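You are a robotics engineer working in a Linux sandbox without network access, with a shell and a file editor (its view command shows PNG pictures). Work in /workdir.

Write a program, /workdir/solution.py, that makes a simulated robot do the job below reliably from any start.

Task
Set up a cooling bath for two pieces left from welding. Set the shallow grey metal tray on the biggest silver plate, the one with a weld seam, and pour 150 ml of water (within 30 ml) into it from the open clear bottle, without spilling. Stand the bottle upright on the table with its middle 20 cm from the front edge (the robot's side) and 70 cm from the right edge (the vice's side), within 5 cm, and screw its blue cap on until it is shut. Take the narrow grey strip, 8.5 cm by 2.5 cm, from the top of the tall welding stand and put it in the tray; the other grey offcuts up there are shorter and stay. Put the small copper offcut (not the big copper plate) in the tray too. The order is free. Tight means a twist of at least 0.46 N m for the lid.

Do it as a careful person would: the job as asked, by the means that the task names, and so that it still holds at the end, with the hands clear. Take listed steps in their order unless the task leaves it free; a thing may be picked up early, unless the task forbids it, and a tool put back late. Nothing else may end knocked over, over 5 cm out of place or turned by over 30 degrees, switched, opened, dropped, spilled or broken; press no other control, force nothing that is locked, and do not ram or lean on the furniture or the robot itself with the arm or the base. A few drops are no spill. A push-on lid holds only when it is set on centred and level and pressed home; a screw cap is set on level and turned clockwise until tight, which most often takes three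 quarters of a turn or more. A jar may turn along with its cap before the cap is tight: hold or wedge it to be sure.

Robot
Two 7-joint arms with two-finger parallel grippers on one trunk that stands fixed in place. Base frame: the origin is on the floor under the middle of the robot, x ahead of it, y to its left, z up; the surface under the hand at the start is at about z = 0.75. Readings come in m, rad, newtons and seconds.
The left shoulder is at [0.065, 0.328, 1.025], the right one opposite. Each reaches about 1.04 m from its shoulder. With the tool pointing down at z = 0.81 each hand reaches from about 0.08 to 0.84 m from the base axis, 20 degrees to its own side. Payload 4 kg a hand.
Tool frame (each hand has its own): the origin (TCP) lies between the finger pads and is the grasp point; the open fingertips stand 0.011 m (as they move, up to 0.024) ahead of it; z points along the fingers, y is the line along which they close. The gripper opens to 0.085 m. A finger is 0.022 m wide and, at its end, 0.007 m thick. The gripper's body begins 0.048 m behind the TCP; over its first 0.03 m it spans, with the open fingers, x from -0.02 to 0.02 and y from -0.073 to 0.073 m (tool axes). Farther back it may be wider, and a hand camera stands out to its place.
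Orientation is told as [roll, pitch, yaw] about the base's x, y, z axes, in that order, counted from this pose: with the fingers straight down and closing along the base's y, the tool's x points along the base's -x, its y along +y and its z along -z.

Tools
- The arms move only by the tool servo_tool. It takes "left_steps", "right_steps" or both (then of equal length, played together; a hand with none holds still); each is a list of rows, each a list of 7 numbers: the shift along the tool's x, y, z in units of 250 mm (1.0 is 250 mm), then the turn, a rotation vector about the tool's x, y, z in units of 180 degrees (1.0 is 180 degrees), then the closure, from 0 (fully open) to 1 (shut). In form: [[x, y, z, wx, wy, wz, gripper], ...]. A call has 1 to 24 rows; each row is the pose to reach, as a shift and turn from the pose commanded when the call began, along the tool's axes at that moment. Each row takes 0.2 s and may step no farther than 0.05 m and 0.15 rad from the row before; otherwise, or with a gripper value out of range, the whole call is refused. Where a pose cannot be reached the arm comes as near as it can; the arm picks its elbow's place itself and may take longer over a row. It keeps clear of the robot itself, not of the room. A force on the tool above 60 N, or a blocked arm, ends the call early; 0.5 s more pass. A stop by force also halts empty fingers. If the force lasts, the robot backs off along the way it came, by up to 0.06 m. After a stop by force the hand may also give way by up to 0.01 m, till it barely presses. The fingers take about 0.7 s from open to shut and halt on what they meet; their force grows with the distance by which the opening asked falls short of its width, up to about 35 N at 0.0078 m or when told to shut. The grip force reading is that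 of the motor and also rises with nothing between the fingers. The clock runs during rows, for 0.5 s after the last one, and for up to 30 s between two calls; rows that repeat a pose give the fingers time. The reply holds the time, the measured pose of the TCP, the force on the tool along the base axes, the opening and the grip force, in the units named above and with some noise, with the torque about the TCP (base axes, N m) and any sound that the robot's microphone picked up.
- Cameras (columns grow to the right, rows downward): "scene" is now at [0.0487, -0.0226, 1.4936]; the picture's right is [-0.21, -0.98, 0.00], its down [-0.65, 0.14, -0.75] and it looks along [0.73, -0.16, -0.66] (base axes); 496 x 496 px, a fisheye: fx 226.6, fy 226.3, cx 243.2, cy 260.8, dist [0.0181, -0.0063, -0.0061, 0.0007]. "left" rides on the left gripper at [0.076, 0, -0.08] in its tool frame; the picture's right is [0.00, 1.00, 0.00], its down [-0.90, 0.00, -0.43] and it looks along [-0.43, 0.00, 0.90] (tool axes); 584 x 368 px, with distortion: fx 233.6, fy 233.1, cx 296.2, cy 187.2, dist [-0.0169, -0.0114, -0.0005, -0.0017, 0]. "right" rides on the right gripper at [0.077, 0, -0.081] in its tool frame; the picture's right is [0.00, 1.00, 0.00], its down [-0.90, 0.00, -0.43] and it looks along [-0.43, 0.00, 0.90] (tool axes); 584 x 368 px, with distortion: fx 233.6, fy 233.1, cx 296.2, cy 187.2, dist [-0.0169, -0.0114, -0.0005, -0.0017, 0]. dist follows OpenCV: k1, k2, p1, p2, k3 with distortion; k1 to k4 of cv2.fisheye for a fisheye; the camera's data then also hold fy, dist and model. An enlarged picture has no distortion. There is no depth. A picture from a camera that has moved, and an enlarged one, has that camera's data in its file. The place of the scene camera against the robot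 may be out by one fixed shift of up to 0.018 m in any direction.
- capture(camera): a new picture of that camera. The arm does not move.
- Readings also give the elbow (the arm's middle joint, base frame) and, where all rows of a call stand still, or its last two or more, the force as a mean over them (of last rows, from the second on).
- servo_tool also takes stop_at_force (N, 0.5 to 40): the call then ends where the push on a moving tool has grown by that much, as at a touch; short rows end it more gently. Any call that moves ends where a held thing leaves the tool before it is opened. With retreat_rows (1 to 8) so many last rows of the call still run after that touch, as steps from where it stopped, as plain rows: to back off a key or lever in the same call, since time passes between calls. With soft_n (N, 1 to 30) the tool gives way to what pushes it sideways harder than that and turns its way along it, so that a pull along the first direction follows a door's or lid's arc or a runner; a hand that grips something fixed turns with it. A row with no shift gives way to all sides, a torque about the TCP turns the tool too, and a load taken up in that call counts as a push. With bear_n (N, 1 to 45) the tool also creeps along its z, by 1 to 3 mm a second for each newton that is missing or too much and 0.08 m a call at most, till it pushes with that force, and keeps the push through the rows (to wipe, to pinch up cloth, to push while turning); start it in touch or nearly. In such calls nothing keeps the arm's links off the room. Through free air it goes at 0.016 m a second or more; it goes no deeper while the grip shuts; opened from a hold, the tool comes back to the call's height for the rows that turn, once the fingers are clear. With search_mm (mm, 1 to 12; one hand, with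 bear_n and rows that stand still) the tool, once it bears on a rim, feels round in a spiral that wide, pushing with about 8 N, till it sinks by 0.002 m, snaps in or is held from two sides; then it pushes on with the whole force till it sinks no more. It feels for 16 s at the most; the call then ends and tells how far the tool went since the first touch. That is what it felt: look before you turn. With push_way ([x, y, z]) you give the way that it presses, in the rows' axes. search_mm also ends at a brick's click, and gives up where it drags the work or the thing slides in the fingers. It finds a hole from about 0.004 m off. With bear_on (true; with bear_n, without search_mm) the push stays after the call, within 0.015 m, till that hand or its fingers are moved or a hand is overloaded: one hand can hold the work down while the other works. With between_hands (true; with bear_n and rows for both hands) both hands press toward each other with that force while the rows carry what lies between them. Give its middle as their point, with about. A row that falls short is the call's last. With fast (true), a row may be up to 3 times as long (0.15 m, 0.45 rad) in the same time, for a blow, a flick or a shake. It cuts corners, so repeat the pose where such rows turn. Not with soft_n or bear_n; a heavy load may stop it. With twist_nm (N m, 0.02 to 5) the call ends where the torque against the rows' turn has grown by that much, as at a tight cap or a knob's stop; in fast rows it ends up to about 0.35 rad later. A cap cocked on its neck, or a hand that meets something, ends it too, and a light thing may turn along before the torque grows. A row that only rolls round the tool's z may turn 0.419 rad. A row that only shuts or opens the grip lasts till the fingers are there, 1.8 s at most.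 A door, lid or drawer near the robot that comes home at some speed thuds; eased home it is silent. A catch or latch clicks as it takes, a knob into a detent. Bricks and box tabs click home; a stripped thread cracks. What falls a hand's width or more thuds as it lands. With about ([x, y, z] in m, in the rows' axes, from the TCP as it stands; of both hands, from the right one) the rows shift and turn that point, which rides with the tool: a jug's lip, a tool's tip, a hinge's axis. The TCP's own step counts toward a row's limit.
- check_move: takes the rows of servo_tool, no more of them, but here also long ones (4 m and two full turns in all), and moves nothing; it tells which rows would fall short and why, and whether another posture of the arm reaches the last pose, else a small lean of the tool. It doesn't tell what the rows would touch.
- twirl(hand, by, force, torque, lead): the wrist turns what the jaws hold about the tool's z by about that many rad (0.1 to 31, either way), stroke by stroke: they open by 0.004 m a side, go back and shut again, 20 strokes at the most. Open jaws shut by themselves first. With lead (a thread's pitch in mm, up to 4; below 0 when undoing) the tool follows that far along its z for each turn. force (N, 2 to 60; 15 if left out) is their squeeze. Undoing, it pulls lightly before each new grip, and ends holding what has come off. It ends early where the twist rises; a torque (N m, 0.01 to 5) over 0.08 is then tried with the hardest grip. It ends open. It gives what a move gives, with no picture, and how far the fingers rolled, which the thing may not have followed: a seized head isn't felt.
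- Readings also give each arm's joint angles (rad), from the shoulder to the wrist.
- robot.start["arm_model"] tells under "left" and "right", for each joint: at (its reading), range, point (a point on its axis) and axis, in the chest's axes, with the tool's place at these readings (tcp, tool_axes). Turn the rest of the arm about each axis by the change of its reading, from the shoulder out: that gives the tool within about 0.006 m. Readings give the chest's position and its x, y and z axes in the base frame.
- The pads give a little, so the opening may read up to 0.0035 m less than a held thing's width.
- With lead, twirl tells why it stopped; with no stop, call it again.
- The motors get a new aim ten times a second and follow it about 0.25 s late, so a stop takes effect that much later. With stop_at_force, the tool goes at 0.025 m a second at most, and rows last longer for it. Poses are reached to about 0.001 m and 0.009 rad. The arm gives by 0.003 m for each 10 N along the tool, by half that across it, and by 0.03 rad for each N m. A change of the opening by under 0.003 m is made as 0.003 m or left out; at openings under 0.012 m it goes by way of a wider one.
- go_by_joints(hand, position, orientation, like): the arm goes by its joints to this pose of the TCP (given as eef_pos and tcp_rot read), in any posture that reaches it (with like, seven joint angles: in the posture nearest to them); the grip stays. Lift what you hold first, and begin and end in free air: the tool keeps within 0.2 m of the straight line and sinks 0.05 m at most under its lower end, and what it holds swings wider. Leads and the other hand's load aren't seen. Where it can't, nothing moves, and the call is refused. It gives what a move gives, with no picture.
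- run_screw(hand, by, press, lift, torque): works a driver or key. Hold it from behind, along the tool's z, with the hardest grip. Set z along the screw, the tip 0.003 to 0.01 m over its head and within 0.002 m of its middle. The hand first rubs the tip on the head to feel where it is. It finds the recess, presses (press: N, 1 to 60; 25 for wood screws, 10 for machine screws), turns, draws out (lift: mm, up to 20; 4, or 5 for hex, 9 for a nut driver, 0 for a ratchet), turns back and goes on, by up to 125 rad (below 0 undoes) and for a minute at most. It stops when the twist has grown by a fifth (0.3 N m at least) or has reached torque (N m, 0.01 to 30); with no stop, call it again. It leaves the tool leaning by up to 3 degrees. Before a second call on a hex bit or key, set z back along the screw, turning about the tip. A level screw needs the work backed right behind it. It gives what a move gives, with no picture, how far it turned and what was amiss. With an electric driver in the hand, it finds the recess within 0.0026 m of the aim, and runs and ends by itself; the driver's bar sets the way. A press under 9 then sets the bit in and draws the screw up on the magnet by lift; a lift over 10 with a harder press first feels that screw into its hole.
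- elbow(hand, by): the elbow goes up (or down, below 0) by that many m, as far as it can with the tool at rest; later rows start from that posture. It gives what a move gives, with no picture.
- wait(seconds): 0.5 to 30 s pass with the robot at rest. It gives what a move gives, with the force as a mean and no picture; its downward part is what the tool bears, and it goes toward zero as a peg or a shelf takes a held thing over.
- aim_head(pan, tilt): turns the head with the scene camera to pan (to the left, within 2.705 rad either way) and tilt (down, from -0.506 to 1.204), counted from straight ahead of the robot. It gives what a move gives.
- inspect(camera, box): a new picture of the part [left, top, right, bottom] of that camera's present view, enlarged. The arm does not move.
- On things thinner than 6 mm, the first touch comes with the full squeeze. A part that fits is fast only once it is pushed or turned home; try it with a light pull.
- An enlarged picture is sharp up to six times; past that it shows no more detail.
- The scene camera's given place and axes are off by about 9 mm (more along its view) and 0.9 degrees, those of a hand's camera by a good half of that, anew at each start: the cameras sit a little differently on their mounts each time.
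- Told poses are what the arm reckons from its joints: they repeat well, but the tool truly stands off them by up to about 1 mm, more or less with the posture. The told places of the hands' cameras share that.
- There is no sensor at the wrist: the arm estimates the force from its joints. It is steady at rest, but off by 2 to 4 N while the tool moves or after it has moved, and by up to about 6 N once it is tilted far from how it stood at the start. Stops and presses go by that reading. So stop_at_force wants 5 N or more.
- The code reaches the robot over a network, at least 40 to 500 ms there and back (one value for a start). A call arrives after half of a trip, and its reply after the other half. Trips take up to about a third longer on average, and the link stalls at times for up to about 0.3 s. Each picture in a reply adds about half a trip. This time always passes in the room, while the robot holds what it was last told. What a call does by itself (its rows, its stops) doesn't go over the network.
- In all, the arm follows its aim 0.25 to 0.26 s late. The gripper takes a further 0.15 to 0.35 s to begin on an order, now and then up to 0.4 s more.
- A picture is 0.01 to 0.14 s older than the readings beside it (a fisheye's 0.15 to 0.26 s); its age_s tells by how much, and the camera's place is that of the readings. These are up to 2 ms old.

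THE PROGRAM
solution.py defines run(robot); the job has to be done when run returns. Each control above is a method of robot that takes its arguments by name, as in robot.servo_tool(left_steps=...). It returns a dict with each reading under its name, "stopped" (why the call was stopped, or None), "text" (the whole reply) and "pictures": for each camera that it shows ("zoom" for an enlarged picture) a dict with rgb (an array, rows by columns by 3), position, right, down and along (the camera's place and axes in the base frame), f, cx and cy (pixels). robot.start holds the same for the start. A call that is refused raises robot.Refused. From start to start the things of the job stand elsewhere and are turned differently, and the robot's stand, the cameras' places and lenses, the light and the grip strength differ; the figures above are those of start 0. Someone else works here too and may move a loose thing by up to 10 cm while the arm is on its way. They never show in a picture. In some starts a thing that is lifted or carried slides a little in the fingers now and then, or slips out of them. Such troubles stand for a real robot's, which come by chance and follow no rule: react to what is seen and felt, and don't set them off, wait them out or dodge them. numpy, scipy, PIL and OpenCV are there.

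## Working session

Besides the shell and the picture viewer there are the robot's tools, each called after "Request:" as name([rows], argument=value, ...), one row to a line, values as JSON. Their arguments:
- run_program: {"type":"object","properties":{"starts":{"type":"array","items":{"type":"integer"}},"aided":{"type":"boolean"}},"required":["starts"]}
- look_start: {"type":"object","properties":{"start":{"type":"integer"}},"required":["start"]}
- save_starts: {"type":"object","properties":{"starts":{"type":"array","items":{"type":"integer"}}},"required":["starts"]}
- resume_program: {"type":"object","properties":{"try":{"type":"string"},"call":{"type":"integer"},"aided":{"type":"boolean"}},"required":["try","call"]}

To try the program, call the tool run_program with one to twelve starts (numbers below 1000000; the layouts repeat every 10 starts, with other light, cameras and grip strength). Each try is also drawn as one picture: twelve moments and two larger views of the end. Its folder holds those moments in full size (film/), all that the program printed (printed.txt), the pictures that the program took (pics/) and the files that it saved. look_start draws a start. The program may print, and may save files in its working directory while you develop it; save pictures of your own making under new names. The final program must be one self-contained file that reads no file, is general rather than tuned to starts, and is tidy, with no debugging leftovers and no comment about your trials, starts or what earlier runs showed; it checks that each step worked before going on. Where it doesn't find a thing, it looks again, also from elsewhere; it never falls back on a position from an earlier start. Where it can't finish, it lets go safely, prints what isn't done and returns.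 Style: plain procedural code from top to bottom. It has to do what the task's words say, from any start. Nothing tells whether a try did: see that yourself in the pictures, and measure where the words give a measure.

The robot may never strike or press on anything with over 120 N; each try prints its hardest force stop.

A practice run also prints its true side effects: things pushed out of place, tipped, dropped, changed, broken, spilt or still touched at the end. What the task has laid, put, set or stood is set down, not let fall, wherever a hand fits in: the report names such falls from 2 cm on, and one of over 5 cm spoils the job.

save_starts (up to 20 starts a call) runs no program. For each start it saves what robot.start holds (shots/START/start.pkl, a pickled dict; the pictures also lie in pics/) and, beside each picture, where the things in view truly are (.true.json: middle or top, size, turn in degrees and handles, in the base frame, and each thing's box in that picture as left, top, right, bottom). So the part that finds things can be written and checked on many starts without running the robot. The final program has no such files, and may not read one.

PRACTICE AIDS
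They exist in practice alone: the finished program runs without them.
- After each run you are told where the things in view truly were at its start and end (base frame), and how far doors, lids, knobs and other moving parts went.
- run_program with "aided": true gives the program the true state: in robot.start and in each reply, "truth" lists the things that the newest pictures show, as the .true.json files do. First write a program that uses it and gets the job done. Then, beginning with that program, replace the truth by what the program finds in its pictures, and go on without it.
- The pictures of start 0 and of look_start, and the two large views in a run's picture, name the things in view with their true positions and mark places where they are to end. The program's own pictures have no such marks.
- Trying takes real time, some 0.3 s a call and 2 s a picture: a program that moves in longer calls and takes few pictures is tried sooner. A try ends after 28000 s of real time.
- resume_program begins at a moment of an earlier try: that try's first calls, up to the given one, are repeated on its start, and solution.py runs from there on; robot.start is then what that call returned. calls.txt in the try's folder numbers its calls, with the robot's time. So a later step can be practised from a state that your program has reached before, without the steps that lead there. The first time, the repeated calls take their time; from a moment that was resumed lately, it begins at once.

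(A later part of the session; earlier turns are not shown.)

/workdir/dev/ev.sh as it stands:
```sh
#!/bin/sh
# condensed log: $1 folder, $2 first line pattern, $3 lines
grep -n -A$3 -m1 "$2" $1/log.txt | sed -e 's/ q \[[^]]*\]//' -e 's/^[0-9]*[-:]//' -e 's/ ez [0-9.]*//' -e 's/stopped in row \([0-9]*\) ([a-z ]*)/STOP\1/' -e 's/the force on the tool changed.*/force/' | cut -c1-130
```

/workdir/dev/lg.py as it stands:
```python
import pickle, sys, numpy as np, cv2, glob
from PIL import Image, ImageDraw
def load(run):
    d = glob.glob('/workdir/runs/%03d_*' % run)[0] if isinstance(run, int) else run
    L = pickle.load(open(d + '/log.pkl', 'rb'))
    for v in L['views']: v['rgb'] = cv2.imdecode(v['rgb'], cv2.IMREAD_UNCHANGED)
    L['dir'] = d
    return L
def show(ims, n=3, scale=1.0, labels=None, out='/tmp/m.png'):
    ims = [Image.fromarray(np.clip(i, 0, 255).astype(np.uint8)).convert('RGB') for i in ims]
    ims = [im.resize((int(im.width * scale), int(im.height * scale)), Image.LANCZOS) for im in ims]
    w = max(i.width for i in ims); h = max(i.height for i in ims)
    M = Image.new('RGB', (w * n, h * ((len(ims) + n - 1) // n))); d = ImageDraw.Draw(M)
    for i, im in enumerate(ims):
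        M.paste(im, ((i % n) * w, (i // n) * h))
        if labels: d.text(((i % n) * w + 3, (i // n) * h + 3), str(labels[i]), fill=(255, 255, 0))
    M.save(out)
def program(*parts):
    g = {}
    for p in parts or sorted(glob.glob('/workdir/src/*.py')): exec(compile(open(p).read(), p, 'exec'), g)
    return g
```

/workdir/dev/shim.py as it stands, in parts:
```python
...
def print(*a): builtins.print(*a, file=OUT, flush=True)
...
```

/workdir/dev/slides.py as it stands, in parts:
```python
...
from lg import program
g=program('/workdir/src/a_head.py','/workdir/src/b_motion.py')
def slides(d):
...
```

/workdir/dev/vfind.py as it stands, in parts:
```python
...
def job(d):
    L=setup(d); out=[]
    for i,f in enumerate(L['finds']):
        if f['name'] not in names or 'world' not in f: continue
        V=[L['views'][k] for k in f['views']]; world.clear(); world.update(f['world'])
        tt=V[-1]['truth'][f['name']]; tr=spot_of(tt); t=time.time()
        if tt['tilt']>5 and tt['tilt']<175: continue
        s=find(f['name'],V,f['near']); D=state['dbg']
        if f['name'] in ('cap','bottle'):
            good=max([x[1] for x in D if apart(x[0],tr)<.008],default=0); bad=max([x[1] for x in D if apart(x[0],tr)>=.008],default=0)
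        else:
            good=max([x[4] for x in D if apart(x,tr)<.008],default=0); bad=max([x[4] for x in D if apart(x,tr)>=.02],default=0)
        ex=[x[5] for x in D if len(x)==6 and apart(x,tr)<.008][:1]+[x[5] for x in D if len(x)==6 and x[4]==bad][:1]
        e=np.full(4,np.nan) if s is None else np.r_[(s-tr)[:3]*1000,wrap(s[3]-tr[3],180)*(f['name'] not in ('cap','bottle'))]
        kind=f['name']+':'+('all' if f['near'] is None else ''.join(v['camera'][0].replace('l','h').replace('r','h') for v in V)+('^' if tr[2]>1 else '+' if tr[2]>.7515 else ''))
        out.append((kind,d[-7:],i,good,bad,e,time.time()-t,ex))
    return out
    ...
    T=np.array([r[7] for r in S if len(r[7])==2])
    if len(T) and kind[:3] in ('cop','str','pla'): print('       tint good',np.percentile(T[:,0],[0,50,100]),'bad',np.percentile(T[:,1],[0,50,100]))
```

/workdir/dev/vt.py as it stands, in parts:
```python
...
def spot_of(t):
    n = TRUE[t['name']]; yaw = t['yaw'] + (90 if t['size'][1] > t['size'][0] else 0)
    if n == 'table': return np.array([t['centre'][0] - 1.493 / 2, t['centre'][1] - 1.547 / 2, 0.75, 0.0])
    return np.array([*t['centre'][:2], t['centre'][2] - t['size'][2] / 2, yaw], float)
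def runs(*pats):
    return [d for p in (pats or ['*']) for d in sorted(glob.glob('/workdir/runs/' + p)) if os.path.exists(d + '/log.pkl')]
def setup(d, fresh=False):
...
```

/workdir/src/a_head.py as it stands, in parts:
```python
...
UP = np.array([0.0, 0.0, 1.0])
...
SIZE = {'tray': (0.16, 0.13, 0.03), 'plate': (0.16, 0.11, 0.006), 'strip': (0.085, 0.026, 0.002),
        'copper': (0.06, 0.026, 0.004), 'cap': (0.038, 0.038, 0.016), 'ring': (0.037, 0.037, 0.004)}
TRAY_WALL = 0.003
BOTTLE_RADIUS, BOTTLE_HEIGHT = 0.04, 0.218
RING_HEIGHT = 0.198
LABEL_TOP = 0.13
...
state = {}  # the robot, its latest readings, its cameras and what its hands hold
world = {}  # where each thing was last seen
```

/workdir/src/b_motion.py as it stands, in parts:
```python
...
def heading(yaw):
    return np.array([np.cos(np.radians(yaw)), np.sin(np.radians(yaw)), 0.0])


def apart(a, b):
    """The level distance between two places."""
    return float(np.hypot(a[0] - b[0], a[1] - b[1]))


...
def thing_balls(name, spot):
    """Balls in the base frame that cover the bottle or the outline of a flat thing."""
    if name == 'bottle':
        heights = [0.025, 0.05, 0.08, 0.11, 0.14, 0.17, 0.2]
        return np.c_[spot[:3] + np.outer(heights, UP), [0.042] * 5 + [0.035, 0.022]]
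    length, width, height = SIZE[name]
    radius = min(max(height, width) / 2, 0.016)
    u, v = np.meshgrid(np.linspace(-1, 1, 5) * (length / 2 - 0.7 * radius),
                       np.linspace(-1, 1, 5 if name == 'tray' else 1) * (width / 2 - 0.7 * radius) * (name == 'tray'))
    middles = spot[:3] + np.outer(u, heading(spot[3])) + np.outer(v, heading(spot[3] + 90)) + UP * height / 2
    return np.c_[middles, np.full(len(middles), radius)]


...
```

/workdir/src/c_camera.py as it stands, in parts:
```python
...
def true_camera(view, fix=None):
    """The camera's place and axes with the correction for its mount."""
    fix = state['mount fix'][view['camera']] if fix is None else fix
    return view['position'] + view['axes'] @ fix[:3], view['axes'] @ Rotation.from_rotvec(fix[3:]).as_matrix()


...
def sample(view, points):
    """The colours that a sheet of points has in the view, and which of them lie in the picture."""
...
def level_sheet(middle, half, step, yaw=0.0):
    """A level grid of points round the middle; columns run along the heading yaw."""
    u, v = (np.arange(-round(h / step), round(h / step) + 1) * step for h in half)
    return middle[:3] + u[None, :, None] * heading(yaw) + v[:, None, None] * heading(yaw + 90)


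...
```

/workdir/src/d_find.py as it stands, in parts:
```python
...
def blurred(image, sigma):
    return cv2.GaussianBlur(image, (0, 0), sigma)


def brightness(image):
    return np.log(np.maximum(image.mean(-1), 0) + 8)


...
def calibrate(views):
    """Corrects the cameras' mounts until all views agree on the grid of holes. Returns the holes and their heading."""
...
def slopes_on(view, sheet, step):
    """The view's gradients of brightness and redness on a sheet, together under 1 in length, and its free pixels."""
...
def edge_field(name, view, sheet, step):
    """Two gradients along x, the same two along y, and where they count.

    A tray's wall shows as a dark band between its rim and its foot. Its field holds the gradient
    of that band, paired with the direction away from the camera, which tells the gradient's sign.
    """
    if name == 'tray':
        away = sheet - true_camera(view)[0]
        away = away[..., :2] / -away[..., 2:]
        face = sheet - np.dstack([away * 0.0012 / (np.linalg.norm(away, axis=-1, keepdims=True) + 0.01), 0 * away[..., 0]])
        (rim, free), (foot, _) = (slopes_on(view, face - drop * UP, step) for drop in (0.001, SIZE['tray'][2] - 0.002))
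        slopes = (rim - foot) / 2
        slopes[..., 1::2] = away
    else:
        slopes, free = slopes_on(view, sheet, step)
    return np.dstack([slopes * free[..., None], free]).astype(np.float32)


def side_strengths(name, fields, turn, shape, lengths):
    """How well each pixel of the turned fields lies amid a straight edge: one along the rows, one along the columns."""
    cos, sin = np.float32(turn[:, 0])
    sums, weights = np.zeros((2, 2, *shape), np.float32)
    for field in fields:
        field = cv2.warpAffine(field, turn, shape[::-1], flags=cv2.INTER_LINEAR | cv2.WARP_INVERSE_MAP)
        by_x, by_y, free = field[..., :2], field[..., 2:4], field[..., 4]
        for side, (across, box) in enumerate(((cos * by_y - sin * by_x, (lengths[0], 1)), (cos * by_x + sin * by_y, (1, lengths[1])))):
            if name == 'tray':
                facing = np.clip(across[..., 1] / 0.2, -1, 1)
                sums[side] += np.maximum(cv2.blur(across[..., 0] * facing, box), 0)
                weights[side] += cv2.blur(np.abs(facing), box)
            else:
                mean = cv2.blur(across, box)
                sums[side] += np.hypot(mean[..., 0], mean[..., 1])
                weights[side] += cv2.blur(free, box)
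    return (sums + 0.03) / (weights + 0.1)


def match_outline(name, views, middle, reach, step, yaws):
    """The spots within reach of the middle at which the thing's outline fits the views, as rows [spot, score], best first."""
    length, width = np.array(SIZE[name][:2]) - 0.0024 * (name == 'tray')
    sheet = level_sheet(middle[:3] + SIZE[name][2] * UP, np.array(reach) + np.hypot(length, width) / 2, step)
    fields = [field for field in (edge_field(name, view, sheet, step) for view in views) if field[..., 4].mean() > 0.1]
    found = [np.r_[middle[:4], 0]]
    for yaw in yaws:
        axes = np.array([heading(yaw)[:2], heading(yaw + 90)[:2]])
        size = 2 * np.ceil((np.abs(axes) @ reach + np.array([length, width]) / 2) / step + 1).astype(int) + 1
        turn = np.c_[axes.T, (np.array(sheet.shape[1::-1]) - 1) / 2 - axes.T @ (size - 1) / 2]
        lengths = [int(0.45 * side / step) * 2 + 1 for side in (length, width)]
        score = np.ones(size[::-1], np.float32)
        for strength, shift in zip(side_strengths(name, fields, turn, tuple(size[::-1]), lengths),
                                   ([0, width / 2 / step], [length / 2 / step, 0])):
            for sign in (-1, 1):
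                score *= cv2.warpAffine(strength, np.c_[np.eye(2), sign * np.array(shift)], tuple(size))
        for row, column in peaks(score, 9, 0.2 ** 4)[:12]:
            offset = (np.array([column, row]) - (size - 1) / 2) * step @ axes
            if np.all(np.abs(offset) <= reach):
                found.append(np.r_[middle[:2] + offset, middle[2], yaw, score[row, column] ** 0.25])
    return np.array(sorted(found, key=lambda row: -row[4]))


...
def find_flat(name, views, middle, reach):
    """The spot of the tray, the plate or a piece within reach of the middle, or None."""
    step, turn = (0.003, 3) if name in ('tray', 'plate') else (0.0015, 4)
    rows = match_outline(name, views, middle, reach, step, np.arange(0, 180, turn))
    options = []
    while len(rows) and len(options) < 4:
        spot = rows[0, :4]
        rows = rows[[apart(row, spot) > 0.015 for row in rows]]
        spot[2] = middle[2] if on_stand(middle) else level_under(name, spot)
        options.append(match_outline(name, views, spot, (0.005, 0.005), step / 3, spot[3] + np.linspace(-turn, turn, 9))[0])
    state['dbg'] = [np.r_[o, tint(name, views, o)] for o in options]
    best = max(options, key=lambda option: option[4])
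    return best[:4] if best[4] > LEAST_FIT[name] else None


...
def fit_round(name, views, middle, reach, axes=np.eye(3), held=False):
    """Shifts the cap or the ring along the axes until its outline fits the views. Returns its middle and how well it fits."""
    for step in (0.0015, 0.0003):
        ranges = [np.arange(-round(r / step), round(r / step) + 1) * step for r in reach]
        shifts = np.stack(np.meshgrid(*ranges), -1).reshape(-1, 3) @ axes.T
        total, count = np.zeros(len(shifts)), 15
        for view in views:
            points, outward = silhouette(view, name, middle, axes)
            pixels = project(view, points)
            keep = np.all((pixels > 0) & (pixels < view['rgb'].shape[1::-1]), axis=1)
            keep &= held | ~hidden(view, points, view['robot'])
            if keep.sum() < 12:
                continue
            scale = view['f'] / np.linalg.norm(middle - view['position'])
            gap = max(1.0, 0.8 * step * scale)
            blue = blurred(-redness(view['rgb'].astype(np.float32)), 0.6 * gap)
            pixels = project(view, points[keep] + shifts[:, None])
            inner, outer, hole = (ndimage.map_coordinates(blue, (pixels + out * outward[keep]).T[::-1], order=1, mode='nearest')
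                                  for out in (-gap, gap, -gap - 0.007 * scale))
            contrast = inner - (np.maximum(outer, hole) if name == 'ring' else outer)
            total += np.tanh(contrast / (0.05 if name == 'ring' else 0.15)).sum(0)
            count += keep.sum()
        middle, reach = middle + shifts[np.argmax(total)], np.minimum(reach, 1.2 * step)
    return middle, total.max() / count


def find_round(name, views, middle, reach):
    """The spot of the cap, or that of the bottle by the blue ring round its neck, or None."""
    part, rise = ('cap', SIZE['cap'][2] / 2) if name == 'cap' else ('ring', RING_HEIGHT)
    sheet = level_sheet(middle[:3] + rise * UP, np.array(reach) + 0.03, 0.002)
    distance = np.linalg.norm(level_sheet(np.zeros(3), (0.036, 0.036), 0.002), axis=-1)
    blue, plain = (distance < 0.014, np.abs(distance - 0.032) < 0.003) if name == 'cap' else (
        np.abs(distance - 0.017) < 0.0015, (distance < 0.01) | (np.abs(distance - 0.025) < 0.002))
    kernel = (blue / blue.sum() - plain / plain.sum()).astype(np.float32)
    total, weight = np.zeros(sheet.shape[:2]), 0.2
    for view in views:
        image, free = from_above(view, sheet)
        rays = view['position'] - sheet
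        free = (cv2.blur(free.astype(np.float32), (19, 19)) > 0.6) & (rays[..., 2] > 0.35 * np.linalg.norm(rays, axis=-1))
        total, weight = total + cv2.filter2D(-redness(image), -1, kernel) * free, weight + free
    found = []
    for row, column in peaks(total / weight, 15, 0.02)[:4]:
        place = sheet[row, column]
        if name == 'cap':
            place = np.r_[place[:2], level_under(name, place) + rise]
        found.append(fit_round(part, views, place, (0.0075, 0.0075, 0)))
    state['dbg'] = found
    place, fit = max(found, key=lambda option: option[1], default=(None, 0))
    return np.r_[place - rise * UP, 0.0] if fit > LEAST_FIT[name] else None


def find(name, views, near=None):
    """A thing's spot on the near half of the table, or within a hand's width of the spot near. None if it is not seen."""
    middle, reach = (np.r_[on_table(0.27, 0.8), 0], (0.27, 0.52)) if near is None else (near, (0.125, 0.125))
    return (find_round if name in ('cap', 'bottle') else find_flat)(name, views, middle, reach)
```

View /tmp/m.png

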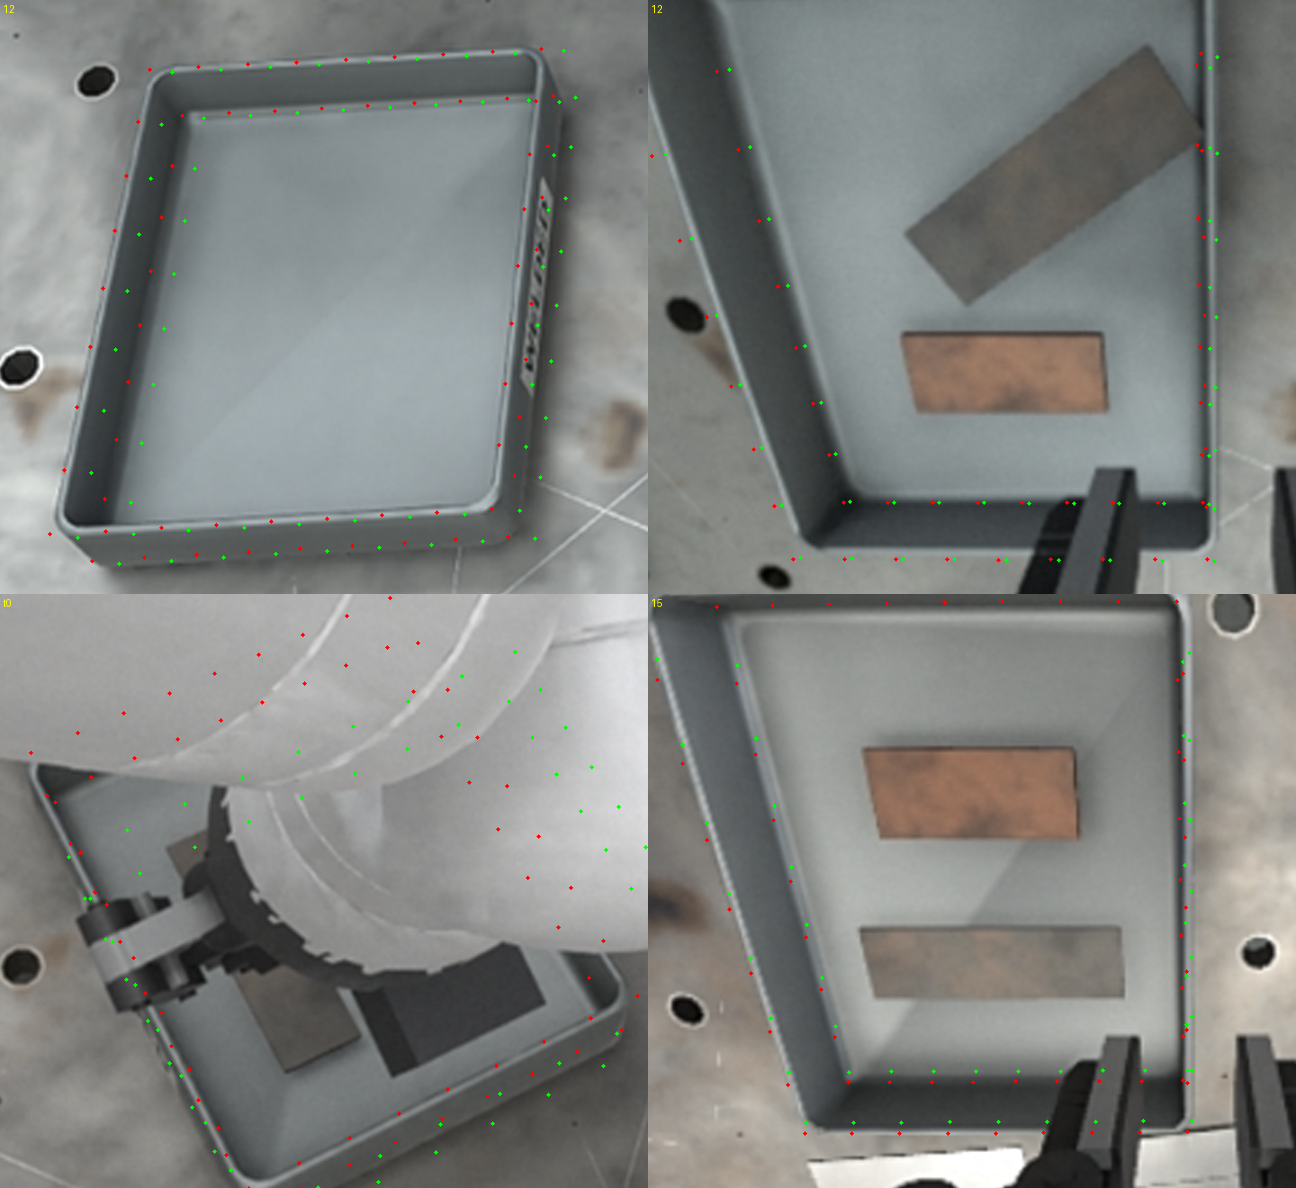

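```bash
cd /workdir; export OMP_NUM_THREADS=1; python - <<'E'
s=open('src/d_find.py').read()
s=s.replace('''        face = sheet - np.dstack([away * 0.0012 / (np.linalg.norm(away, axis=-1, keepdims=True) + 0.01), 0 * away[..., 0]])
        (rim, free), (foot, _) = (slopes_on(view, face - drop * UP, step) for drop in (0.001, SIZE['tray'][2] - 0.002))
''','''        (rim, free), (foot, _) = (slopes_on(view, sheet - drop * UP, step) for drop in (0.003, SIZE['tray'][2] + 0.004))
''')
s=s.replace('''            else:
                mean = cv2.blur(across, box)
                sums[side] += np.hypot(mean[..., 0], mean[..., 1])
                weights[side] += cv2.blur(free, box)
''','''                continue
            mean = cv2.blur(across, box)
            if name == 'rim':
                sums[side] += np.maximum(np.roll(mean[..., 0], 1, side) - np.roll(mean[..., 0], -1, side) + 0.3, 0.1) / 2
            else:
                sums[side] += np.hypot(mean[..., 0], mean[..., 1])
            weights[side] += cv2.blur(free, box)
''')
s=s.replace("sums[side] += np.maximum(np.roll(mean[..., 0], 1, side) - np.roll(mean[..., 0], -1, side) + 0.3, 0.1) / 2","sums[side] += np.maximum(np.roll(mean[..., 0], 1, side) - np.roll(mean[..., 0], -1, side), 0) / 2 + 0.15 * cv2.blur(free, box)")
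s=s.replace("    length, width = np.array(SIZE[name][:2]) - 0.0024 * (name == 'tray')\n    sheet = level_sheet(middle[:3] + SIZE[name][2] * UP,","    length, width, height = SIZE[name]\n    sheet = level_sheet(middle[:3] + height * UP,")
s=s.replace('''        spot = rows[0, :4]
        rows''','''        spot, rough = rows[0, :4], rows[0, 4]
        rows''')
s=s.replace('''        options.append(match_outline(name, views, spot, (0.005, 0.005), step / 3, spot[3] + np.linspace(-turn, turn, 9))[0])
''','''        fine = match_outline('rim' if name == 'tray' else name, views, spot, (3 * step, 3 * step), step / 3,
                             spot[3] + np.linspace(-turn, turn, 9))[0]
        options.append(np.r_[fine[:4], (rough + fine[4]) / 2])
''')
s=s.replace("        found.append(fit_round(part, views, place, (0.0075, 0.0075, 0)))\n","        found.append(fit_round(part, views, place, (0.0075, 0.0075, 0)) + ((total / weight)[row, column],))\n").replace("    place, fit = max(found, key=lambda option: option[1], default=(None, 0))","    place, fit = max(found, key=lambda option: option[1], default=(None, 0))[:2]")
open('src/d_find.py','w').write(s)
s=open('src/a_head.py').read()
s=s.replace("'ring': (0.037, 0.037, 0.004)}","'ring': (0.037, 0.037, 0.004),\n        'rim': (0.1576, 0.1276, 0.0295)}")
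open('src/a_head.py','w').write(s)
s=open('dev/vfind.py').read()
s=s.replace("        tt=V[-1]","        if f['name']=='bottle' and len(V)==2: V=[[v for v in L['views'][:f['views'][0]] if v['camera']=='scene'][-1]]+V\n        tt=V[-1]")
s=s.replace("        e=np.full","        if f['name']=='bottle': ex=[max([x[2] for x in D if (apart(x[0],tr)<.008)==k],default=0) for k in (True,False)]\n        e=np.full").replace("('cop','str','pla')","('cop','str','pla','bot')")
open('dev/vfind.py','w').write(s)
E
time python dev/vfind.py tray,bottle '009*' '010*'
```

```text
bottle:all   n 13 good min 0.08 med 0.20 | bad max 0.15 med 0.04 | err med 1.3 max 2.9 bias [ 0.8 -1. ] yaw max 0.0 | 0.9s
       _start2 0 0.08 0.04 [nan nan nan nan] [0.08 0.03]
       start14 0 0.18 0.15 [ 0.1 -0.8  0.  -0. ] [0.09 0.06]
       tint good [0.08 0.09 0.1 ] bad [0.03 0.04 0.06]
bottle:s     n113 good min 0.00 med 0.70 | bad max 0.08 med 0.05 | err med 2.3 max 3.9 bias [ 2.  -0.8] yaw max 0.0 | 0.1s
       start15 15 0.00 0.01 [nan nan nan nan] [0.   0.02]
       start15 21 0.00 0.00 [nan nan nan nan] [0 0]
       start15 23 0.00 0.07 [nan nan nan nan] [0.   0.03]
       start16 18 0.00 0.00 [nan nan nan nan] [0 0]
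       start16 21 0.00 0.00 [nan nan nan nan] [0 0]
       tint good [0.   0.13 0.15] bad [0.   0.03 0.08]
bottle:shh   n 11 good min 0.00 med 0.00 | bad max 0.22 med 0.17 | err med 9.4 max 11.8 bias [-1.9 -9.3] yaw max 0.0 | 0.2s
       _start0 24 0.00 0.22 [-3.6 -8.1  0.   0. ] [0.   0.14]
       _start3 24 0.00 0.22 [-1.3 -8.9  0.  -0. ] [0.   0.15]
       start10 20 0.00 0.21 [-1.6 -9.3  0.   0. ] [0.   0.12]
       start11 24 0.00 0.07 [nan nan nan nan] [0.   0.14]
       start12 49 0.00 0.22 [ -3.4 -11.3   0.   -0. ] [0.   0.13]
       tint good [0. 0. 0.] bad [0.04 0.13 0.15]
tray:all     n 13 good min 0.51 med 0.53 | bad max 0.28 med 0.22 | err med 0.9 max 2.4 bias [-0.1  0.1] yaw max 1.0 | 8.8s
tray:hh      n 13 good min 0.45 med 0.56 | bad max 0.39 med 0.36 | err med 2.6 max 3.1 bias [ 0. -1.] yaw max 0.8 | 0.7s
       start12 40 0.57 0.38 [ 1.  -2.8  0.   0.2] [-0.02 -0.02]
       start16 29 0.45 0.33 [ 0.  -3.1  0.   0.2] [-0.01 -0.01]
tray:hh+     n 11 good min 0.51 med 0.56 | bad max 0.45 med 0.37 | err med 2.4 max 3.7 bias [-1.8 -0.7] yaw max 1.0 | 0.6s
       start18 31 0.54 0.38 [-2.3  2.9  0.  -0.2] [-0.02 -0.02]
       start19 26 0.61 0.37 [-2.6 -2.1  0.  -0.2] [-0.02 -0.02]
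tray:hs      n 22 good min 0.42 med 0.57 | bad max 0.32 med 0.29 | err med 1.0 max 3.9 bias [-0.2 -0.1] yaw max 2.0 | 0.6s
       start13 10 0.50 0.27 [-1.1  3.7  0.  -0.8] [-0. -0.]
tray:s       n 42 good min 0.00 med 0.55 | bad max 0.42 med 0.30 | err med 1.4 max 107.8 bias [-0.8  0. ] yaw max 51.2 | 0.4s
       start13 13 0.46 0.41 [-1.   3.9  0.   0. ] [-0. -0.]
       start14 13 0.00 0.39 [-13. 107.   0.  39.] [0.03]
       start16 16 0.00 0.35 [-10.5  -4.4   0.   -2. ] [-0.02]
       start16 19 0.00 0.36 [ -5.2 -25.6   0.    4. ] [0.]
       start16 22 0.00 0.36 [-4.7 49.2  0.  51.2] [0.]
real	1m37.090s
user	3m0.854s
sys	0m3.287s
```

```bash
cd /workdir; export OMP_NUM_THREADS=1; cat > /tmp/t6.py <<'E'
import sys; sys.path.insert(0,'/workdir/dev')
from vt import *
np.set_printoptions(linewidth=220,suppress=True,precision=2)
ims=[]
for d in runs('010*'):
    L=setup(d); o=[]
    for i,f in enumerate(L['finds']):
        V=[L['views'][k] for k in f['views']]
        if f['name']=='bottle' and len(V)==2: V=[[v for v in L['views'][:f['views'][0]] if v['camera']=='scene'][-1]]+V[1:]
        elif f['name']!='ring': continue
        tr=spot_of(V[-1]['truth']['bottle'])[:3]+RING_HEIGHT*UP
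        best=[]
        for D,H in ((.036,.002),(.037,.002),(.038,.002),(.036,.004),(.037,.004),(.038,.004),(.039,.002)):
            SIZE['ring']=(D,D,H)
            p,fit=fit_round('ring',V,tr,(.006,.006,.006),held=True); best.append((fit,D,H,(p-tr)*1000))
        b=max(best,key=lambda x:x[0]); print(d[-2:],f['name'],V[-1]['truth']['bottle']['tilt'],'%.2f'%b[0],b[1:],np.array([x[0] for x in best]))
E
python /tmp/t6.py
```

```text
10 bottle 0 0.55 (0.036, 0.004, array([0. , 0.3, 3.6])) [0.5  0.54 0.52 0.55 0.55 0.51 0.45]
11 bottle 0 0.58 (0.037, 0.004, array([ 0. , -0.9,  3.6])) [0.44 0.52 0.54 0.54 0.58 0.55 0.49]
11 ring 0 0.66 (0.036, 0.004, array([ 1.8, -0.6,  7.8])) [0.63 0.63 0.35 0.66 0.51 0.29 0.18]
12 bottle 0 0.60 (0.037, 0.002, array([-0.6, -0.9,  3.6])) [0.51 0.6  0.59 0.55 0.56 0.54 0.5 ]
12 ring 2 0.56 (0.037, 0.002, array([1.2, 0.9, 5.4])) [0.45 0.56 0.49 0.46 0.55 0.4  0.4 ]
13 bottle 0 0.64 (0.037, 0.002, array([-0.9,  0. ,  3. ])) [0.62 0.64 0.57 0.56 0.53 0.46 0.46]
13 ring 3 0.43 (0.037, 0.002, array([-0.9,  4.2,  5.7])) [0.37 0.43 0.35 0.38 0.43 0.29 0.25]
14 bottle 0 0.57 (0.037, 0.004, array([-0.6, -0.3,  3. ])) [0.46 0.55 0.57 0.55 0.57 0.56 0.51]
14 ring 1 0.80 (0.037, 0.002, array([0.9, 2.4, 6.9])) [0.63 0.8  0.63 0.7  0.8  0.57 0.39]
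15 bottle 0 0.50 (0.036, 0.002, array([-1.8, -1.2,  3. ])) [0.5  0.46 0.35 0.32 0.29 0.28 0.25]
15 ring 0 0.53 (0.037, 0.004, array([-0.3, -0.9,  5.1])) [0.42 0.51 0.49 0.47 0.53 0.46 0.27]
16 bottle 0 0.56 (0.038, 0.002, array([-0.3, -2.1,  2.4])) [0.49 0.56 0.56 0.53 0.53 0.5  0.48]
16 ring 0 0.43 (0.037, 0.004, array([-0.9, -1.5,  5.4])) [0.38 0.43 0.41 0.4  0.43 0.31 0.18]
17 bottle 0 0.61 (0.037, 0.002, array([-0.3, -1.5,  4.2])) [0.58 0.61 0.6  0.57 0.56 0.53 0.51]
17 ring 0 0.41 (0.037, 0.004, array([-0.9, -2.7,  4.2])) [0.34 0.4  0.36 0.37 0.41 0.35 0.21]
19 bottle 0 0.73 (0.037, 0.002, array([-1.5, -0.6,  3. ])) [0.64 0.73 0.68 0.57 0.59 0.56 0.55]
19 ring 5 0.50 (0.037, 0.002, array([-0.9,  6.6,  6.9])) [0.46 0.5  0.42 0.45 0.47 0.4  0.31]
```

```bash
cd /workdir; export OMP_NUM_THREADS=1; sed -i "s/'ring': (0.037, 0.037, 0.004)/'ring': (0.037, 0.037, 0.003)/; s/^RING_HEIGHT = 0.198/RING_HEIGHT = 0.2012/" src/a_head.py; cat > /tmp/t7.py <<'E'
import sys; sys.path.insert(0,'/workdir/dev')
from vt import *
np.set_printoptions(linewidth=220,suppress=True,precision=1)
def job(d):
    L=setup(d); o=[]; res=[]
    F=[f for f in L['finds'] if f['name'] in ('cap','copper','tray') and f.get('near') is not None and len(f['views'])==2 and all(L['views'][k]['camera']=='right' for k in f['views'])]
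    F=[f for f in F if L['views'][f['views'][-1]]['truth'][f['name']]['tilt']<2][-5:]
    fixes=[]
    for mode in (0,1):
        if mode:
            extra=[L['views'][f['views'][0]] for f in F]
            state['mount fix']={c:np.zeros(6) for c in state['mount fix']}
            t=time.time(); calibrate(L['views'][:13]+extra); t=time.time()-t
        E=[]
        for f in F:
            V=[L['views'][k] for k in f['views']]; world.clear(); world.update(f['world'])
            s=find(f['name'],V,f['near']); tr=spot_of(V[-1]['truth'][f['name']])
            if s is not None and apart(s,tr)<.01: E.append(((s-tr)[:3]@V[0]['tool']['right'][1])[:2]*1000)
        res.append(np.array(E)); fixes.append(state['mount fix']['right']*1000)
    return '%s %s %s | %s %s | %s %s %.0fs'%(d[-2:],res[0].mean(0),res[0].std(0),res[1].mean(0),res[1].std(0),fixes[0],fixes[1]-fixes[0],t)
from multiprocessing import Pool
with Pool(2) as p:
    for x in p.imap(job,runs('010*')): print(x)
E
python /tmp/t7.py
```

```text
10 nan nan | nan nan | [ 3.6  4.1  8.4  1.9 18.2  4.7] [-0.  0. -0.  0.  0. -0.] 2s
11 [-0.3  1.1] [0.3 1.1] | [0.7 0.8] [0.3 1.3] | [-6.7 -0.5  6.6  0.5  0.2 -4.3] [-0.4 -1.4 -0.2 -2.8  0.5  0.1] 2s
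12 [1.  1.8] [0.3 0.7] | [0.8 1.3] [0.3 0.7] | [ 2.1  2.3  9.9  9.   3.8 -1.6] [-0.9  0.   0.4 -0.2  0.9  0.5] 3s
13 [-1.3  0.7] [0.3 0.7] | [-1.  -0.2] [0.4 0.7] | [-0.1  1.3  7.6 -3.7 -8.9 -0.2] [-1.1 -1.  -0.1 -2.1  2.   0.1] 3s
14 [-0.4  0.7] [0.5 0.9] | [0.2 0.5] [0.5 0.9] | [ 0.8  7.8 -8.5  0.6  3.6 -5.1] [-0.1 -0.9  0.3 -1.7  0.   0.6] 3s
15 [-1.   1.5] [0.7 0.2] | [-0.7  1.1] [0.9 0.3] | [ 2.5  4.6 -6.1  1.4  5.1  1. ] [-0.6 -1.2 -0.2 -2.3  0.9 -0.3] 3s
16 [-1.8  0.6] [1.1 1.1] | [-0.8  0.5] [1.1 1. ] | [ 9.9  4.4  0.3 -1.6  2.2 -1.3] [-0.5 -1.5 -0.2 -3.   0.7 -0.2] 2s
17 [-1.1  2.5] [0.8 0.3] | [-0.4  1.5] [0.5 0.3] | [ 4.2  4.3  6.7 -1.2  2.4 -3.3] [-1.3 -1.4 -0.5 -2.7  2.3 -0.3] 3s
18 [-0.8  1.4] [1.7 0.7] | [-0.3  0.5] [1.7 0.8] | [-0.7 -2.   6.5 10.  -5.4  3.4] [-1.4 -1.4 -0.4 -3.   2.2  0.2] 3s
19 [-1.4  1.8] [1.  1.4] | [-0.9  0.9] [1.4 1.5] | [ -1.7   3.2   2.4 -10.3   0.7  -4.5] [-1.1 -1.   0.1 -2.   1.8  0.1] 3s/tmp/t7.py:20: RuntimeWarning: Mean of empty slice.
  return '%s %s %s | %s %s | %s %s %.0fs'%(d[-2:],res[0].mean(0),res[0].std(0),res[1].mean(0),res[1].std(0),fixes[0],fixes[1]-fixes[0],t)
numpy/_core/_methods.py:144: RuntimeWarning: invalid value encountered in scalar divide
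  ret = ret.dtype.type(ret / rcount)
numpy/_core/_methods.py:222: RuntimeWarning: Degrees of freedom <= 0 for slice
  ret = _var(a, axis=axis, dtype=dtype, out=out, ddof=ddof,
numpy/_core/_methods.py:180: RuntimeWarning: invalid value encountered in divide
  arrmean = um.true_divide(arrmean, div, out=arrmean,
numpy/_core/_methods.py:214: RuntimeWarning: invalid value encountered in scalar divide
  ret = ret.dtype.type(ret / rcount)
```

```bash
cd /workdir; export OMP_NUM_THREADS=1; cat > /tmp/t8.py <<'E'
import sys; sys.path.insert(0,'/workdir/dev')
from vt import *
np.set_printoptions(linewidth=220,suppress=True,precision=1)
ims=[]
for d in runs('010*','009*'):
    L=setup(d); o=[]
    for i,f in enumerate(L['finds']):
        if f['name']!='held cap': continue
        v=L['views'][f['views'][0]]; P,A=v['tool']['right']; t=v['truth']['cap']; tr=(np.array(t['centre'])-P)@A
        out=[]
        for D,H in ((.038,.016),(.037,.015),(.037,.014)):
            SIZE['cap']=(D,D,H)
            p,fit=fit_round('cap',[v],P+A[:,2]*.0184,(.015,0,.0045),A,held=True); out.append('%s %.2f'%((((p-P)@A-tr)*1000)[::2],fit))
            p,fit=fit_round('cap',[v],P+A[:,2]*.0184,(.015,0,0),A,held=True); out.append('%s %.2f;'%((((p-P)@A-tr)*1000)[::2],fit))
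        print(d[-2:],t['tilt'],tr*1000,*out); ims.append(v['rgb'])
show(ims,4,.5)
E
python /tmp/t8.py
```

```text
11 0 [ 0.4 -0.4 18.3] [-0.4 -0.5] 0.26 [-0.7  0.1] 0.23; [ 1.7 -2.9] 0.28 [-0.1  0.1] 0.19; [ 2.6 -4.1] 0.32 [0.2 0.1] 0.17;
12 0 [ 1.4 -0.9  7. ] [-4.4  7.5] 0.25 [-6.5 11.4] 0.14; [-2.3  5.1] 0.24 [-5.6 11.4] 0.13; [-2.   5.1] 0.23 [-5.3 11.4] 0.13;
13 0 [-0.6 -0.  24.7] [-1.8 -0. ] 0.22 [ 1.2 -6.3] 0.17; [-0.3 -1.5] 0.37 [ 2.1 -6.3] 0.18; [ 0.6 -2.7] 0.36 [ 2.4 -6.3] 0.17;
14 0 [-1.3 -0.1 15.8] [-0.5  1.4] 0.34 [-1.4  2.6] 0.30; [ 1.9 -2.2] 0.33 [-2.6  2.6] 0.19; [ 2.8 -3.4] 0.31 [-0.2  2.6] 0.20;
15 0 [-0.9  0.2 18.3] [-6.6  6.4] 0.11 [-1.8  0.1] 0.10; [-0.3 -1.1] 0.11 [-1.2  0.1] 0.10; [-0.3 -1.4] 0.10 [-1.8  0.1] 0.09;
16 0 [-0.1 -0.3 18.7] [-5.3  4.8] 0.19 [-2.  -0.3] 0.09; [-3.5  2.1] 0.17 [-1.1 -0.3] 0.12; [-3.2  1.2] 0.15 [-1.4 -0.3] 0.12;
17 0 [ 0.7 -0.5 17.8] [-5.8  6.6] 0.09 [-1.6  0.6] 0.07; [-4.   4.5] 0.09 [-2.8  0.6] 0.08; [-3.4  3.3] 0.09 [-2.5  0.6] 0.08;
19 0 [-0.2 -1.3 17.6] [-2.2 -1. ] 0.16 [-3.4  0.8] 0.13; [ 1.4 -5.2] 0.20 [-3.4  0.8] 0.15; [ 1.4 -5.5] 0.21 [-2.8  0.8] 0.11;
t0 0 [ 0.2  0.1 18.5] [-4.1  1.7] 0.40 [-2.9 -0.1] 0.26; [-1.4 -2.2] 0.38 [-2.6 -0.1] 0.27; [-0.8 -3.1] 0.37 [-2.3 -0.1] 0.24;
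t3 0 [ 0.3 -0.1 18.9] [-6.6  5.8] 0.07 [-2.4 -0.5] 0.05; [-6.   5.8] 0.10 [-0.3 -0.5] 0.06; [-6.   5.8] 0.09 [-1.5 -0.5] 0.05;
```

View /tmp/m.png

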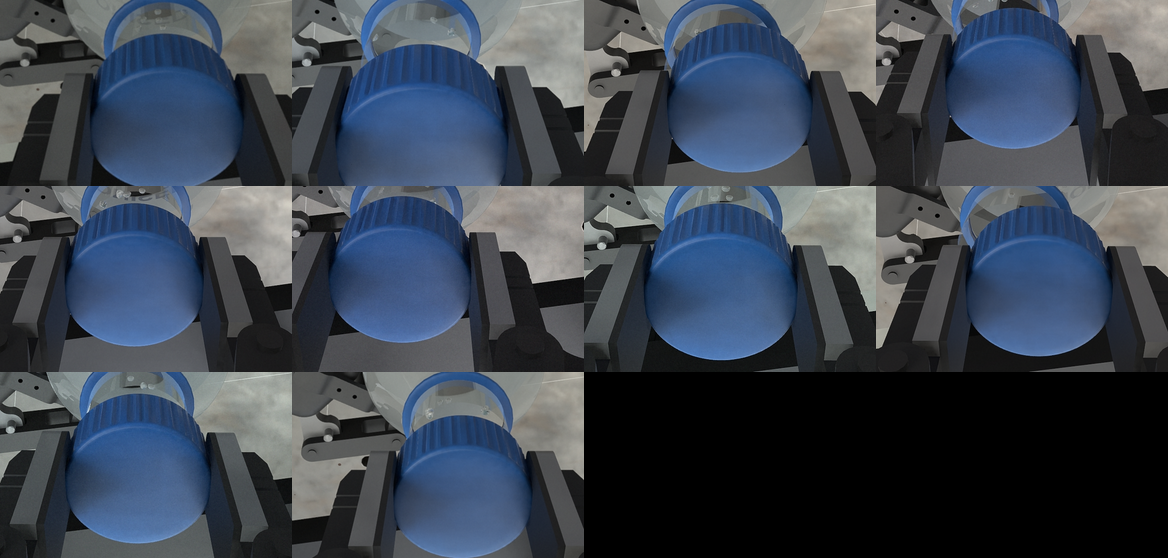

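```bash
cd /workdir; export OMP_NUM_THREADS=1; cat > /tmp/t8.py <<'E'
import sys; sys.path.insert(0,'/workdir/dev')
from vt import *
np.set_printoptions(linewidth=220,suppress=True,precision=1)
for d in runs('010*','009*'):
    L=setup(d); o=[]
    for i,f in enumerate(L['finds']):
        if f['name']!='held cap': continue
        v=L['views'][f['views'][0]]; P,A=v['tool']['right']; t=v['truth']['cap']; tr=(np.array(t['centre'])-P)@A
        out=[]
        for D,H in ((.038,.016),(.037,.015),(.036,.014)):
            SIZE['cap']=(D,D,H)
            p,fit=fit_round('cap',[v],P+A[:,2]*.0184,(0,0,.015),A,held=True); out.append('%.1f %.2f'%((((p-P)@A-tr)*1000)[2],fit))
        print(d[-2:],tr*1000,*out,sep='  |  ')
E
python /tmp/t8.py
cat > /tmp/t9.py <<'E'
import sys; sys.path.insert(0,'/workdir/dev')
from vt import *
np.set_printoptions(linewidth=220,suppress=True,precision=1)
INNER=.0385
def wall_picture(view,foot,axis,levels):
    """rows: level; columns: angle round the far wall"""
    away=foot-view['position']; away[2]=0; yaw=np.degrees(np.arctan2(away[1],away[0]))
    out=np.array([heading(a) for a in yaw+np.arange(-55,56,1.0)])
    along=out@axis
    out=out*(INNER/np.sqrt(1-along**2))[:,None]
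    pts=foot+levels[:,None,None]*axis+out[None]
    im,inside=sample(view,pts)
    # hidden behind the label's near side?
    cam=true_camera(view)[0]; rel=pts-foot; h=rel@axis; flat=rel-h[...,None]*axis
    c=cam-foot; hc=c@axis; ray=(c-hc*axis)-flat
    t=-2*np.sum(flat*ray,-1)/np.sum(ray*ray,-1)
    return im,inside&(h+t*(hc-h)>LABEL_TOP+.004)
levels=np.arange(0,.14,.0004)
ims=[];lab=[]
for d in runs('010_start11','010_start13','010_start14','010_start17'):
    L=setup(d); o=[]
    for f in [f for f in L['finds'] if f['name']=='level']:
        V=[L['views'][k] for k in f['views'][1:]]
        P,A=V[0]['tool']['left']; c=(np.array(V[0]['truth']['bottle']['centre'])-P)@A; ax=UP@A
        row=[]
        for v in V:
            P,A=v['tool']['left']; axis=A@ax; foot=P+A@c-.109*axis
            im,free=wall_picture(v,foot,axis,levels); b=brightness(im); b=b-blurred(b,8)
            row.append((128+b*900*(free*.7+.3))[::-1])
        ims.append(np.hstack(row)); lab.append('%s g%.3f t%d'%(d[-2:],f['grip'],V[0]['truth']['bottle']['tilt']))
show(ims,3,1,lab)
E
python /tmp/t9.py
```

```text
11  |  [ 0.4 -0.4 18.3]  |  -0.5 0.26  |  0.7 0.18  |  1.9 0.16
12  |  [ 1.4 -0.9  7. ]  |  2.1 0.10  |  3.6 0.21  |  5.1 0.20
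13  |  [-0.6 -0.  24.7]  |  -1.2 0.17  |  -2.4 0.28  |  -3.3 0.23
14  |  [-1.3 -0.1 15.8]  |  -0.4 0.20  |  -1.3 0.31  |  -0.1 0.17
15  |  [-0.9  0.2 18.3]  |  -3.5 0.08  |  -2.6 0.09  |  -2.9 0.10
16  |  [-0.1 -0.3 18.7]  |  -2.1 0.08  |  -1.5 0.09  |  -2.1 0.11
17  |  [ 0.7 -0.5 17.8]  |  -0.6 0.05  |  0.6 0.06  |  -0.3 0.08
19  |  [-0.2 -1.3 17.6]  |  -3.1 0.17  |  -4.3 0.19  |  -3.7 0.17
t0  |  [ 0.2  0.1 18.5]  |  -2.2 0.13  |  -3.4 0.23  |  -4.0 0.26
t3  |  [ 0.3 -0.1 18.9]  |  -2.9 0.06  |  -0.8 0.06  |  -2.3 0.05
```

View /tmp/m.png

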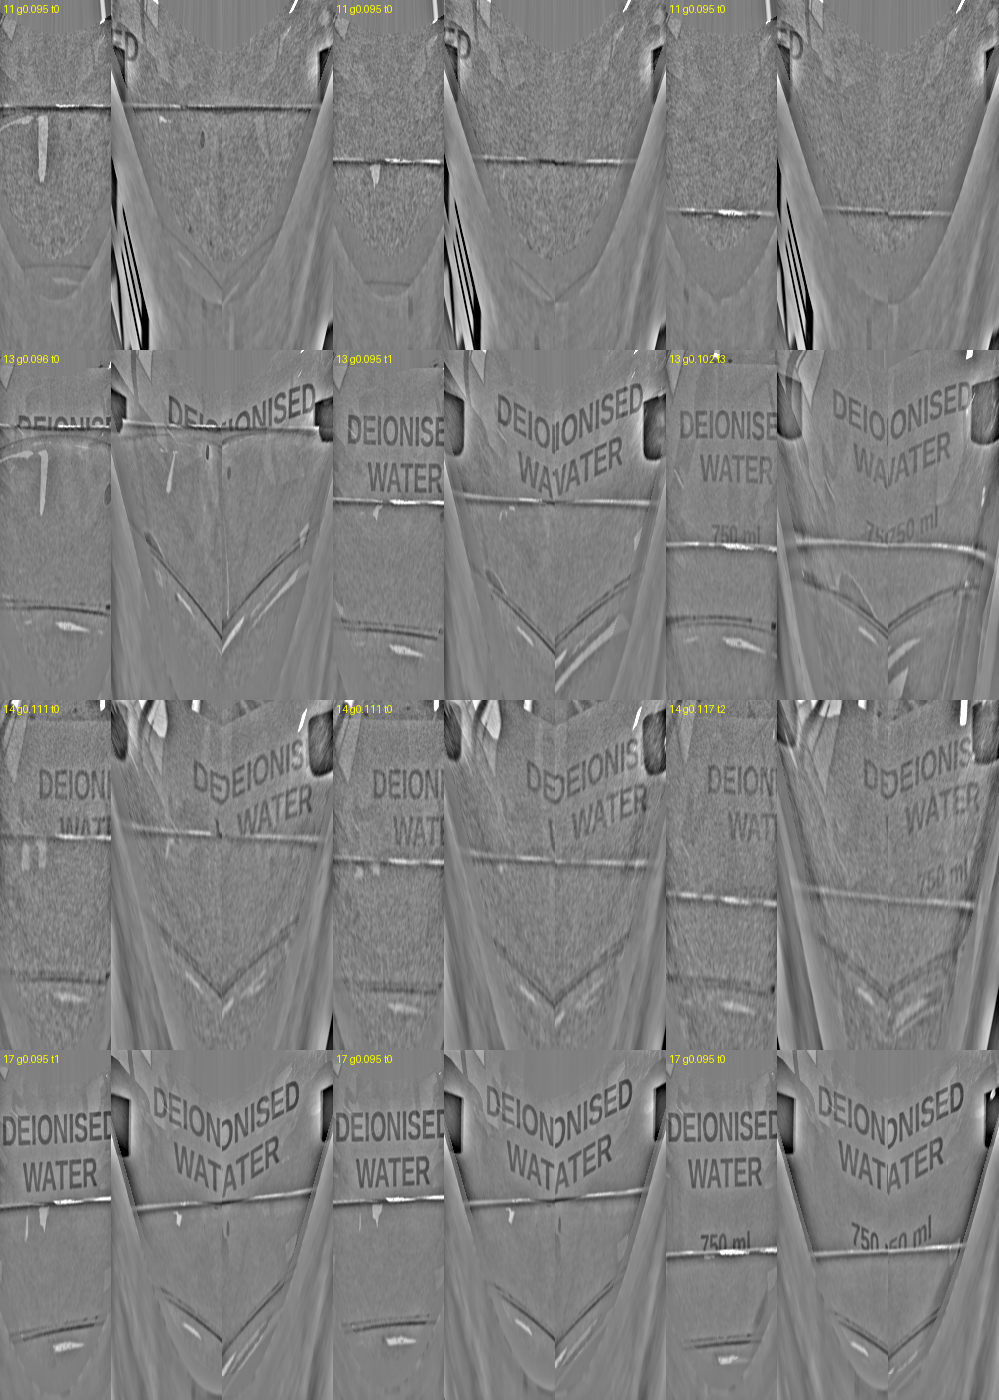

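```bash
cd /workdir; ls runs/010_start12; cat runs/010_start12/printed.txt | head -20; sh dev/ev.sh runs/010_start12 ">> lay_in_tray" 22; grep -h "held thing" runs/010*/log.txt runs/009*/log.txt | sed -e 's/ q \[[^]]*\]//' | cut -c1-170; grep -c "" runs/010*/log.txt
```

```text
calls.txt
film
film.png
fix.pkl
log.pkl
log.txt
pics
printed.txt
solution.py
>> lay_in_tray ['left', 'strip']
   truth 143.7 strip [0.622, 0.347, 1.21] -90.0 1
119 143.7 servo l 8 [0.5975, 0.347, 1.235] [-0.1 20. ] w 0.0256 Fz -0.7  
   truth 146.7 strip [0.46, 0.285, 1.21] -90.0 1
120 146.7 servo l 12 [0.436, 0.2847, 1.2354] [-0.2 20. ] w 0.0256 Fz -0.3  
   truth 151.4 strip [0.401, 0.253, 0.757] 36.0 177
122 151.4 servo l 24 [0.4048, 0.2958, 0.8666] [-79.6  19.9] w 0.0 Fz 0.2 STOP21: the held thing left the tool; the commanded  ['he
   truth 152.8 strip [0.401, 0.253, 0.755] 36.0 180
123 152.8 servo l 1 [0.4048, 0.2958, 0.8669] [-79.6  19.9] w 0.0379 Fz 0.5  
124 156.8 servo l 17 [0.3597, 0.4, 1.1393] [0.2 0.2] w 0.0379 Fz -0.3  
>> find_strip_on_stand []
125 158.6 servo l 6 [0.5061, 0.4074, 1.2856] [-0.2 41.5] w 0.0379 Fz -0.9  
127 160.6 servo l 3 [0.5156, 0.2973, 1.2844] [20.  38.4] w 0.0379 Fz -0.2  
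>> fetch_piece ['copper']
131 161.8 servo l 1 [0.5156, 0.2979, 1.2843] [20.  38.4] w 0.0379 Fz -0.6  
132 166.0 servo l 18 [0.3054, -0.0899, 0.8517] [56.  30.2] w 0.0379 Fz 0.6  
135 167.4 servo l 2 [0.3183, -0.073, 0.8117] [56. 30.] w 0.0379 Fz -0.5  
136 169.4 servo l 7 [0.3169, -0.073, 0.7818] [56.  30.1] w 0.0379 Fz 0.3  
137 171.4 servo l 6 [0.3172, -0.073, 0.7747] [56. 30.] w 0.0379 Fz -0.1 STOP6: force
138 172.2 servo l 1 [0.3173, -0.073, 0.7747] [56. 30.] w 0.0379 Fz -0.3  
139 173.4 servo l 1 [0.317, -0.0734, 0.7758] [56. 30.] w 0.026 Fz 1.6  
>> lay_in_tray ['left', 'copper']
   truth 175.6 copper [0.32, -0.071, 0.802] -34.0 0
70 115.7 servo l 12 [0.3387, 0.0181, 0.8298] [-145.3    0. ] w 0.0 Fz 2.1 ez 1.3681 stopped in row 9 (left hand): the held thing left the tool; the commanded p 
122 151.4 servo l 24 [0.4048, 0.2958, 0.8666] [-79.6  19.9] w 0.0 Fz 0.2 ez 1.416 stopped in row 21 (left hand): the held thing left the tool; the commanded  ['heard: thu
163 211.8 servo r 6 [0.3744, 0.2072, 0.8195] [ 1.8 -0. ] w 0.0 Fz -0.1 ez 1.2629 stopped in row 6 (right hand): the held thing left the tool; the commanded  
67 118.8 servo r 8 [0.3577, -0.322, 0.8214] [99.4 -0.2] w 0.0 Fz -1.2 ez 1.4118 stopped in row 8 (right hand): the held thing left the tool; the commanded  
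67 123.5 servo l 8 [0.3078, -0.1428, 0.8236] [-1.802e+02  1.000e-01] w 0.0 Fz -0.8 ez 1.3299 stopped in row 8 (left hand): the held thing left the tool; the commanded p 
93 169.9 servo l 4 [0.3583, 0.1546, 0.7908] [-1.37e+02 -1.00e-01] w 0.0 Fz 0.2 ez 1.383 stopped in row 4 (left hand): the held thing left the tool; the commanded p 
runs/010_start10/log.txt:97
runs/010_start11/log.txt:202
runs/010_start12/log.txt:269
runs/010_start13/log.txt:208
runs/010_start14/log.txt:227
runs/010_start15/log.txt:203
runs/010_start16/log.txt:224
runs/010_start17/log.txt:207
runs/010_start18/log.txt:141
runs/010_start19/log.txt:233grep: runs/009*/log.txt: No such file or directory
```

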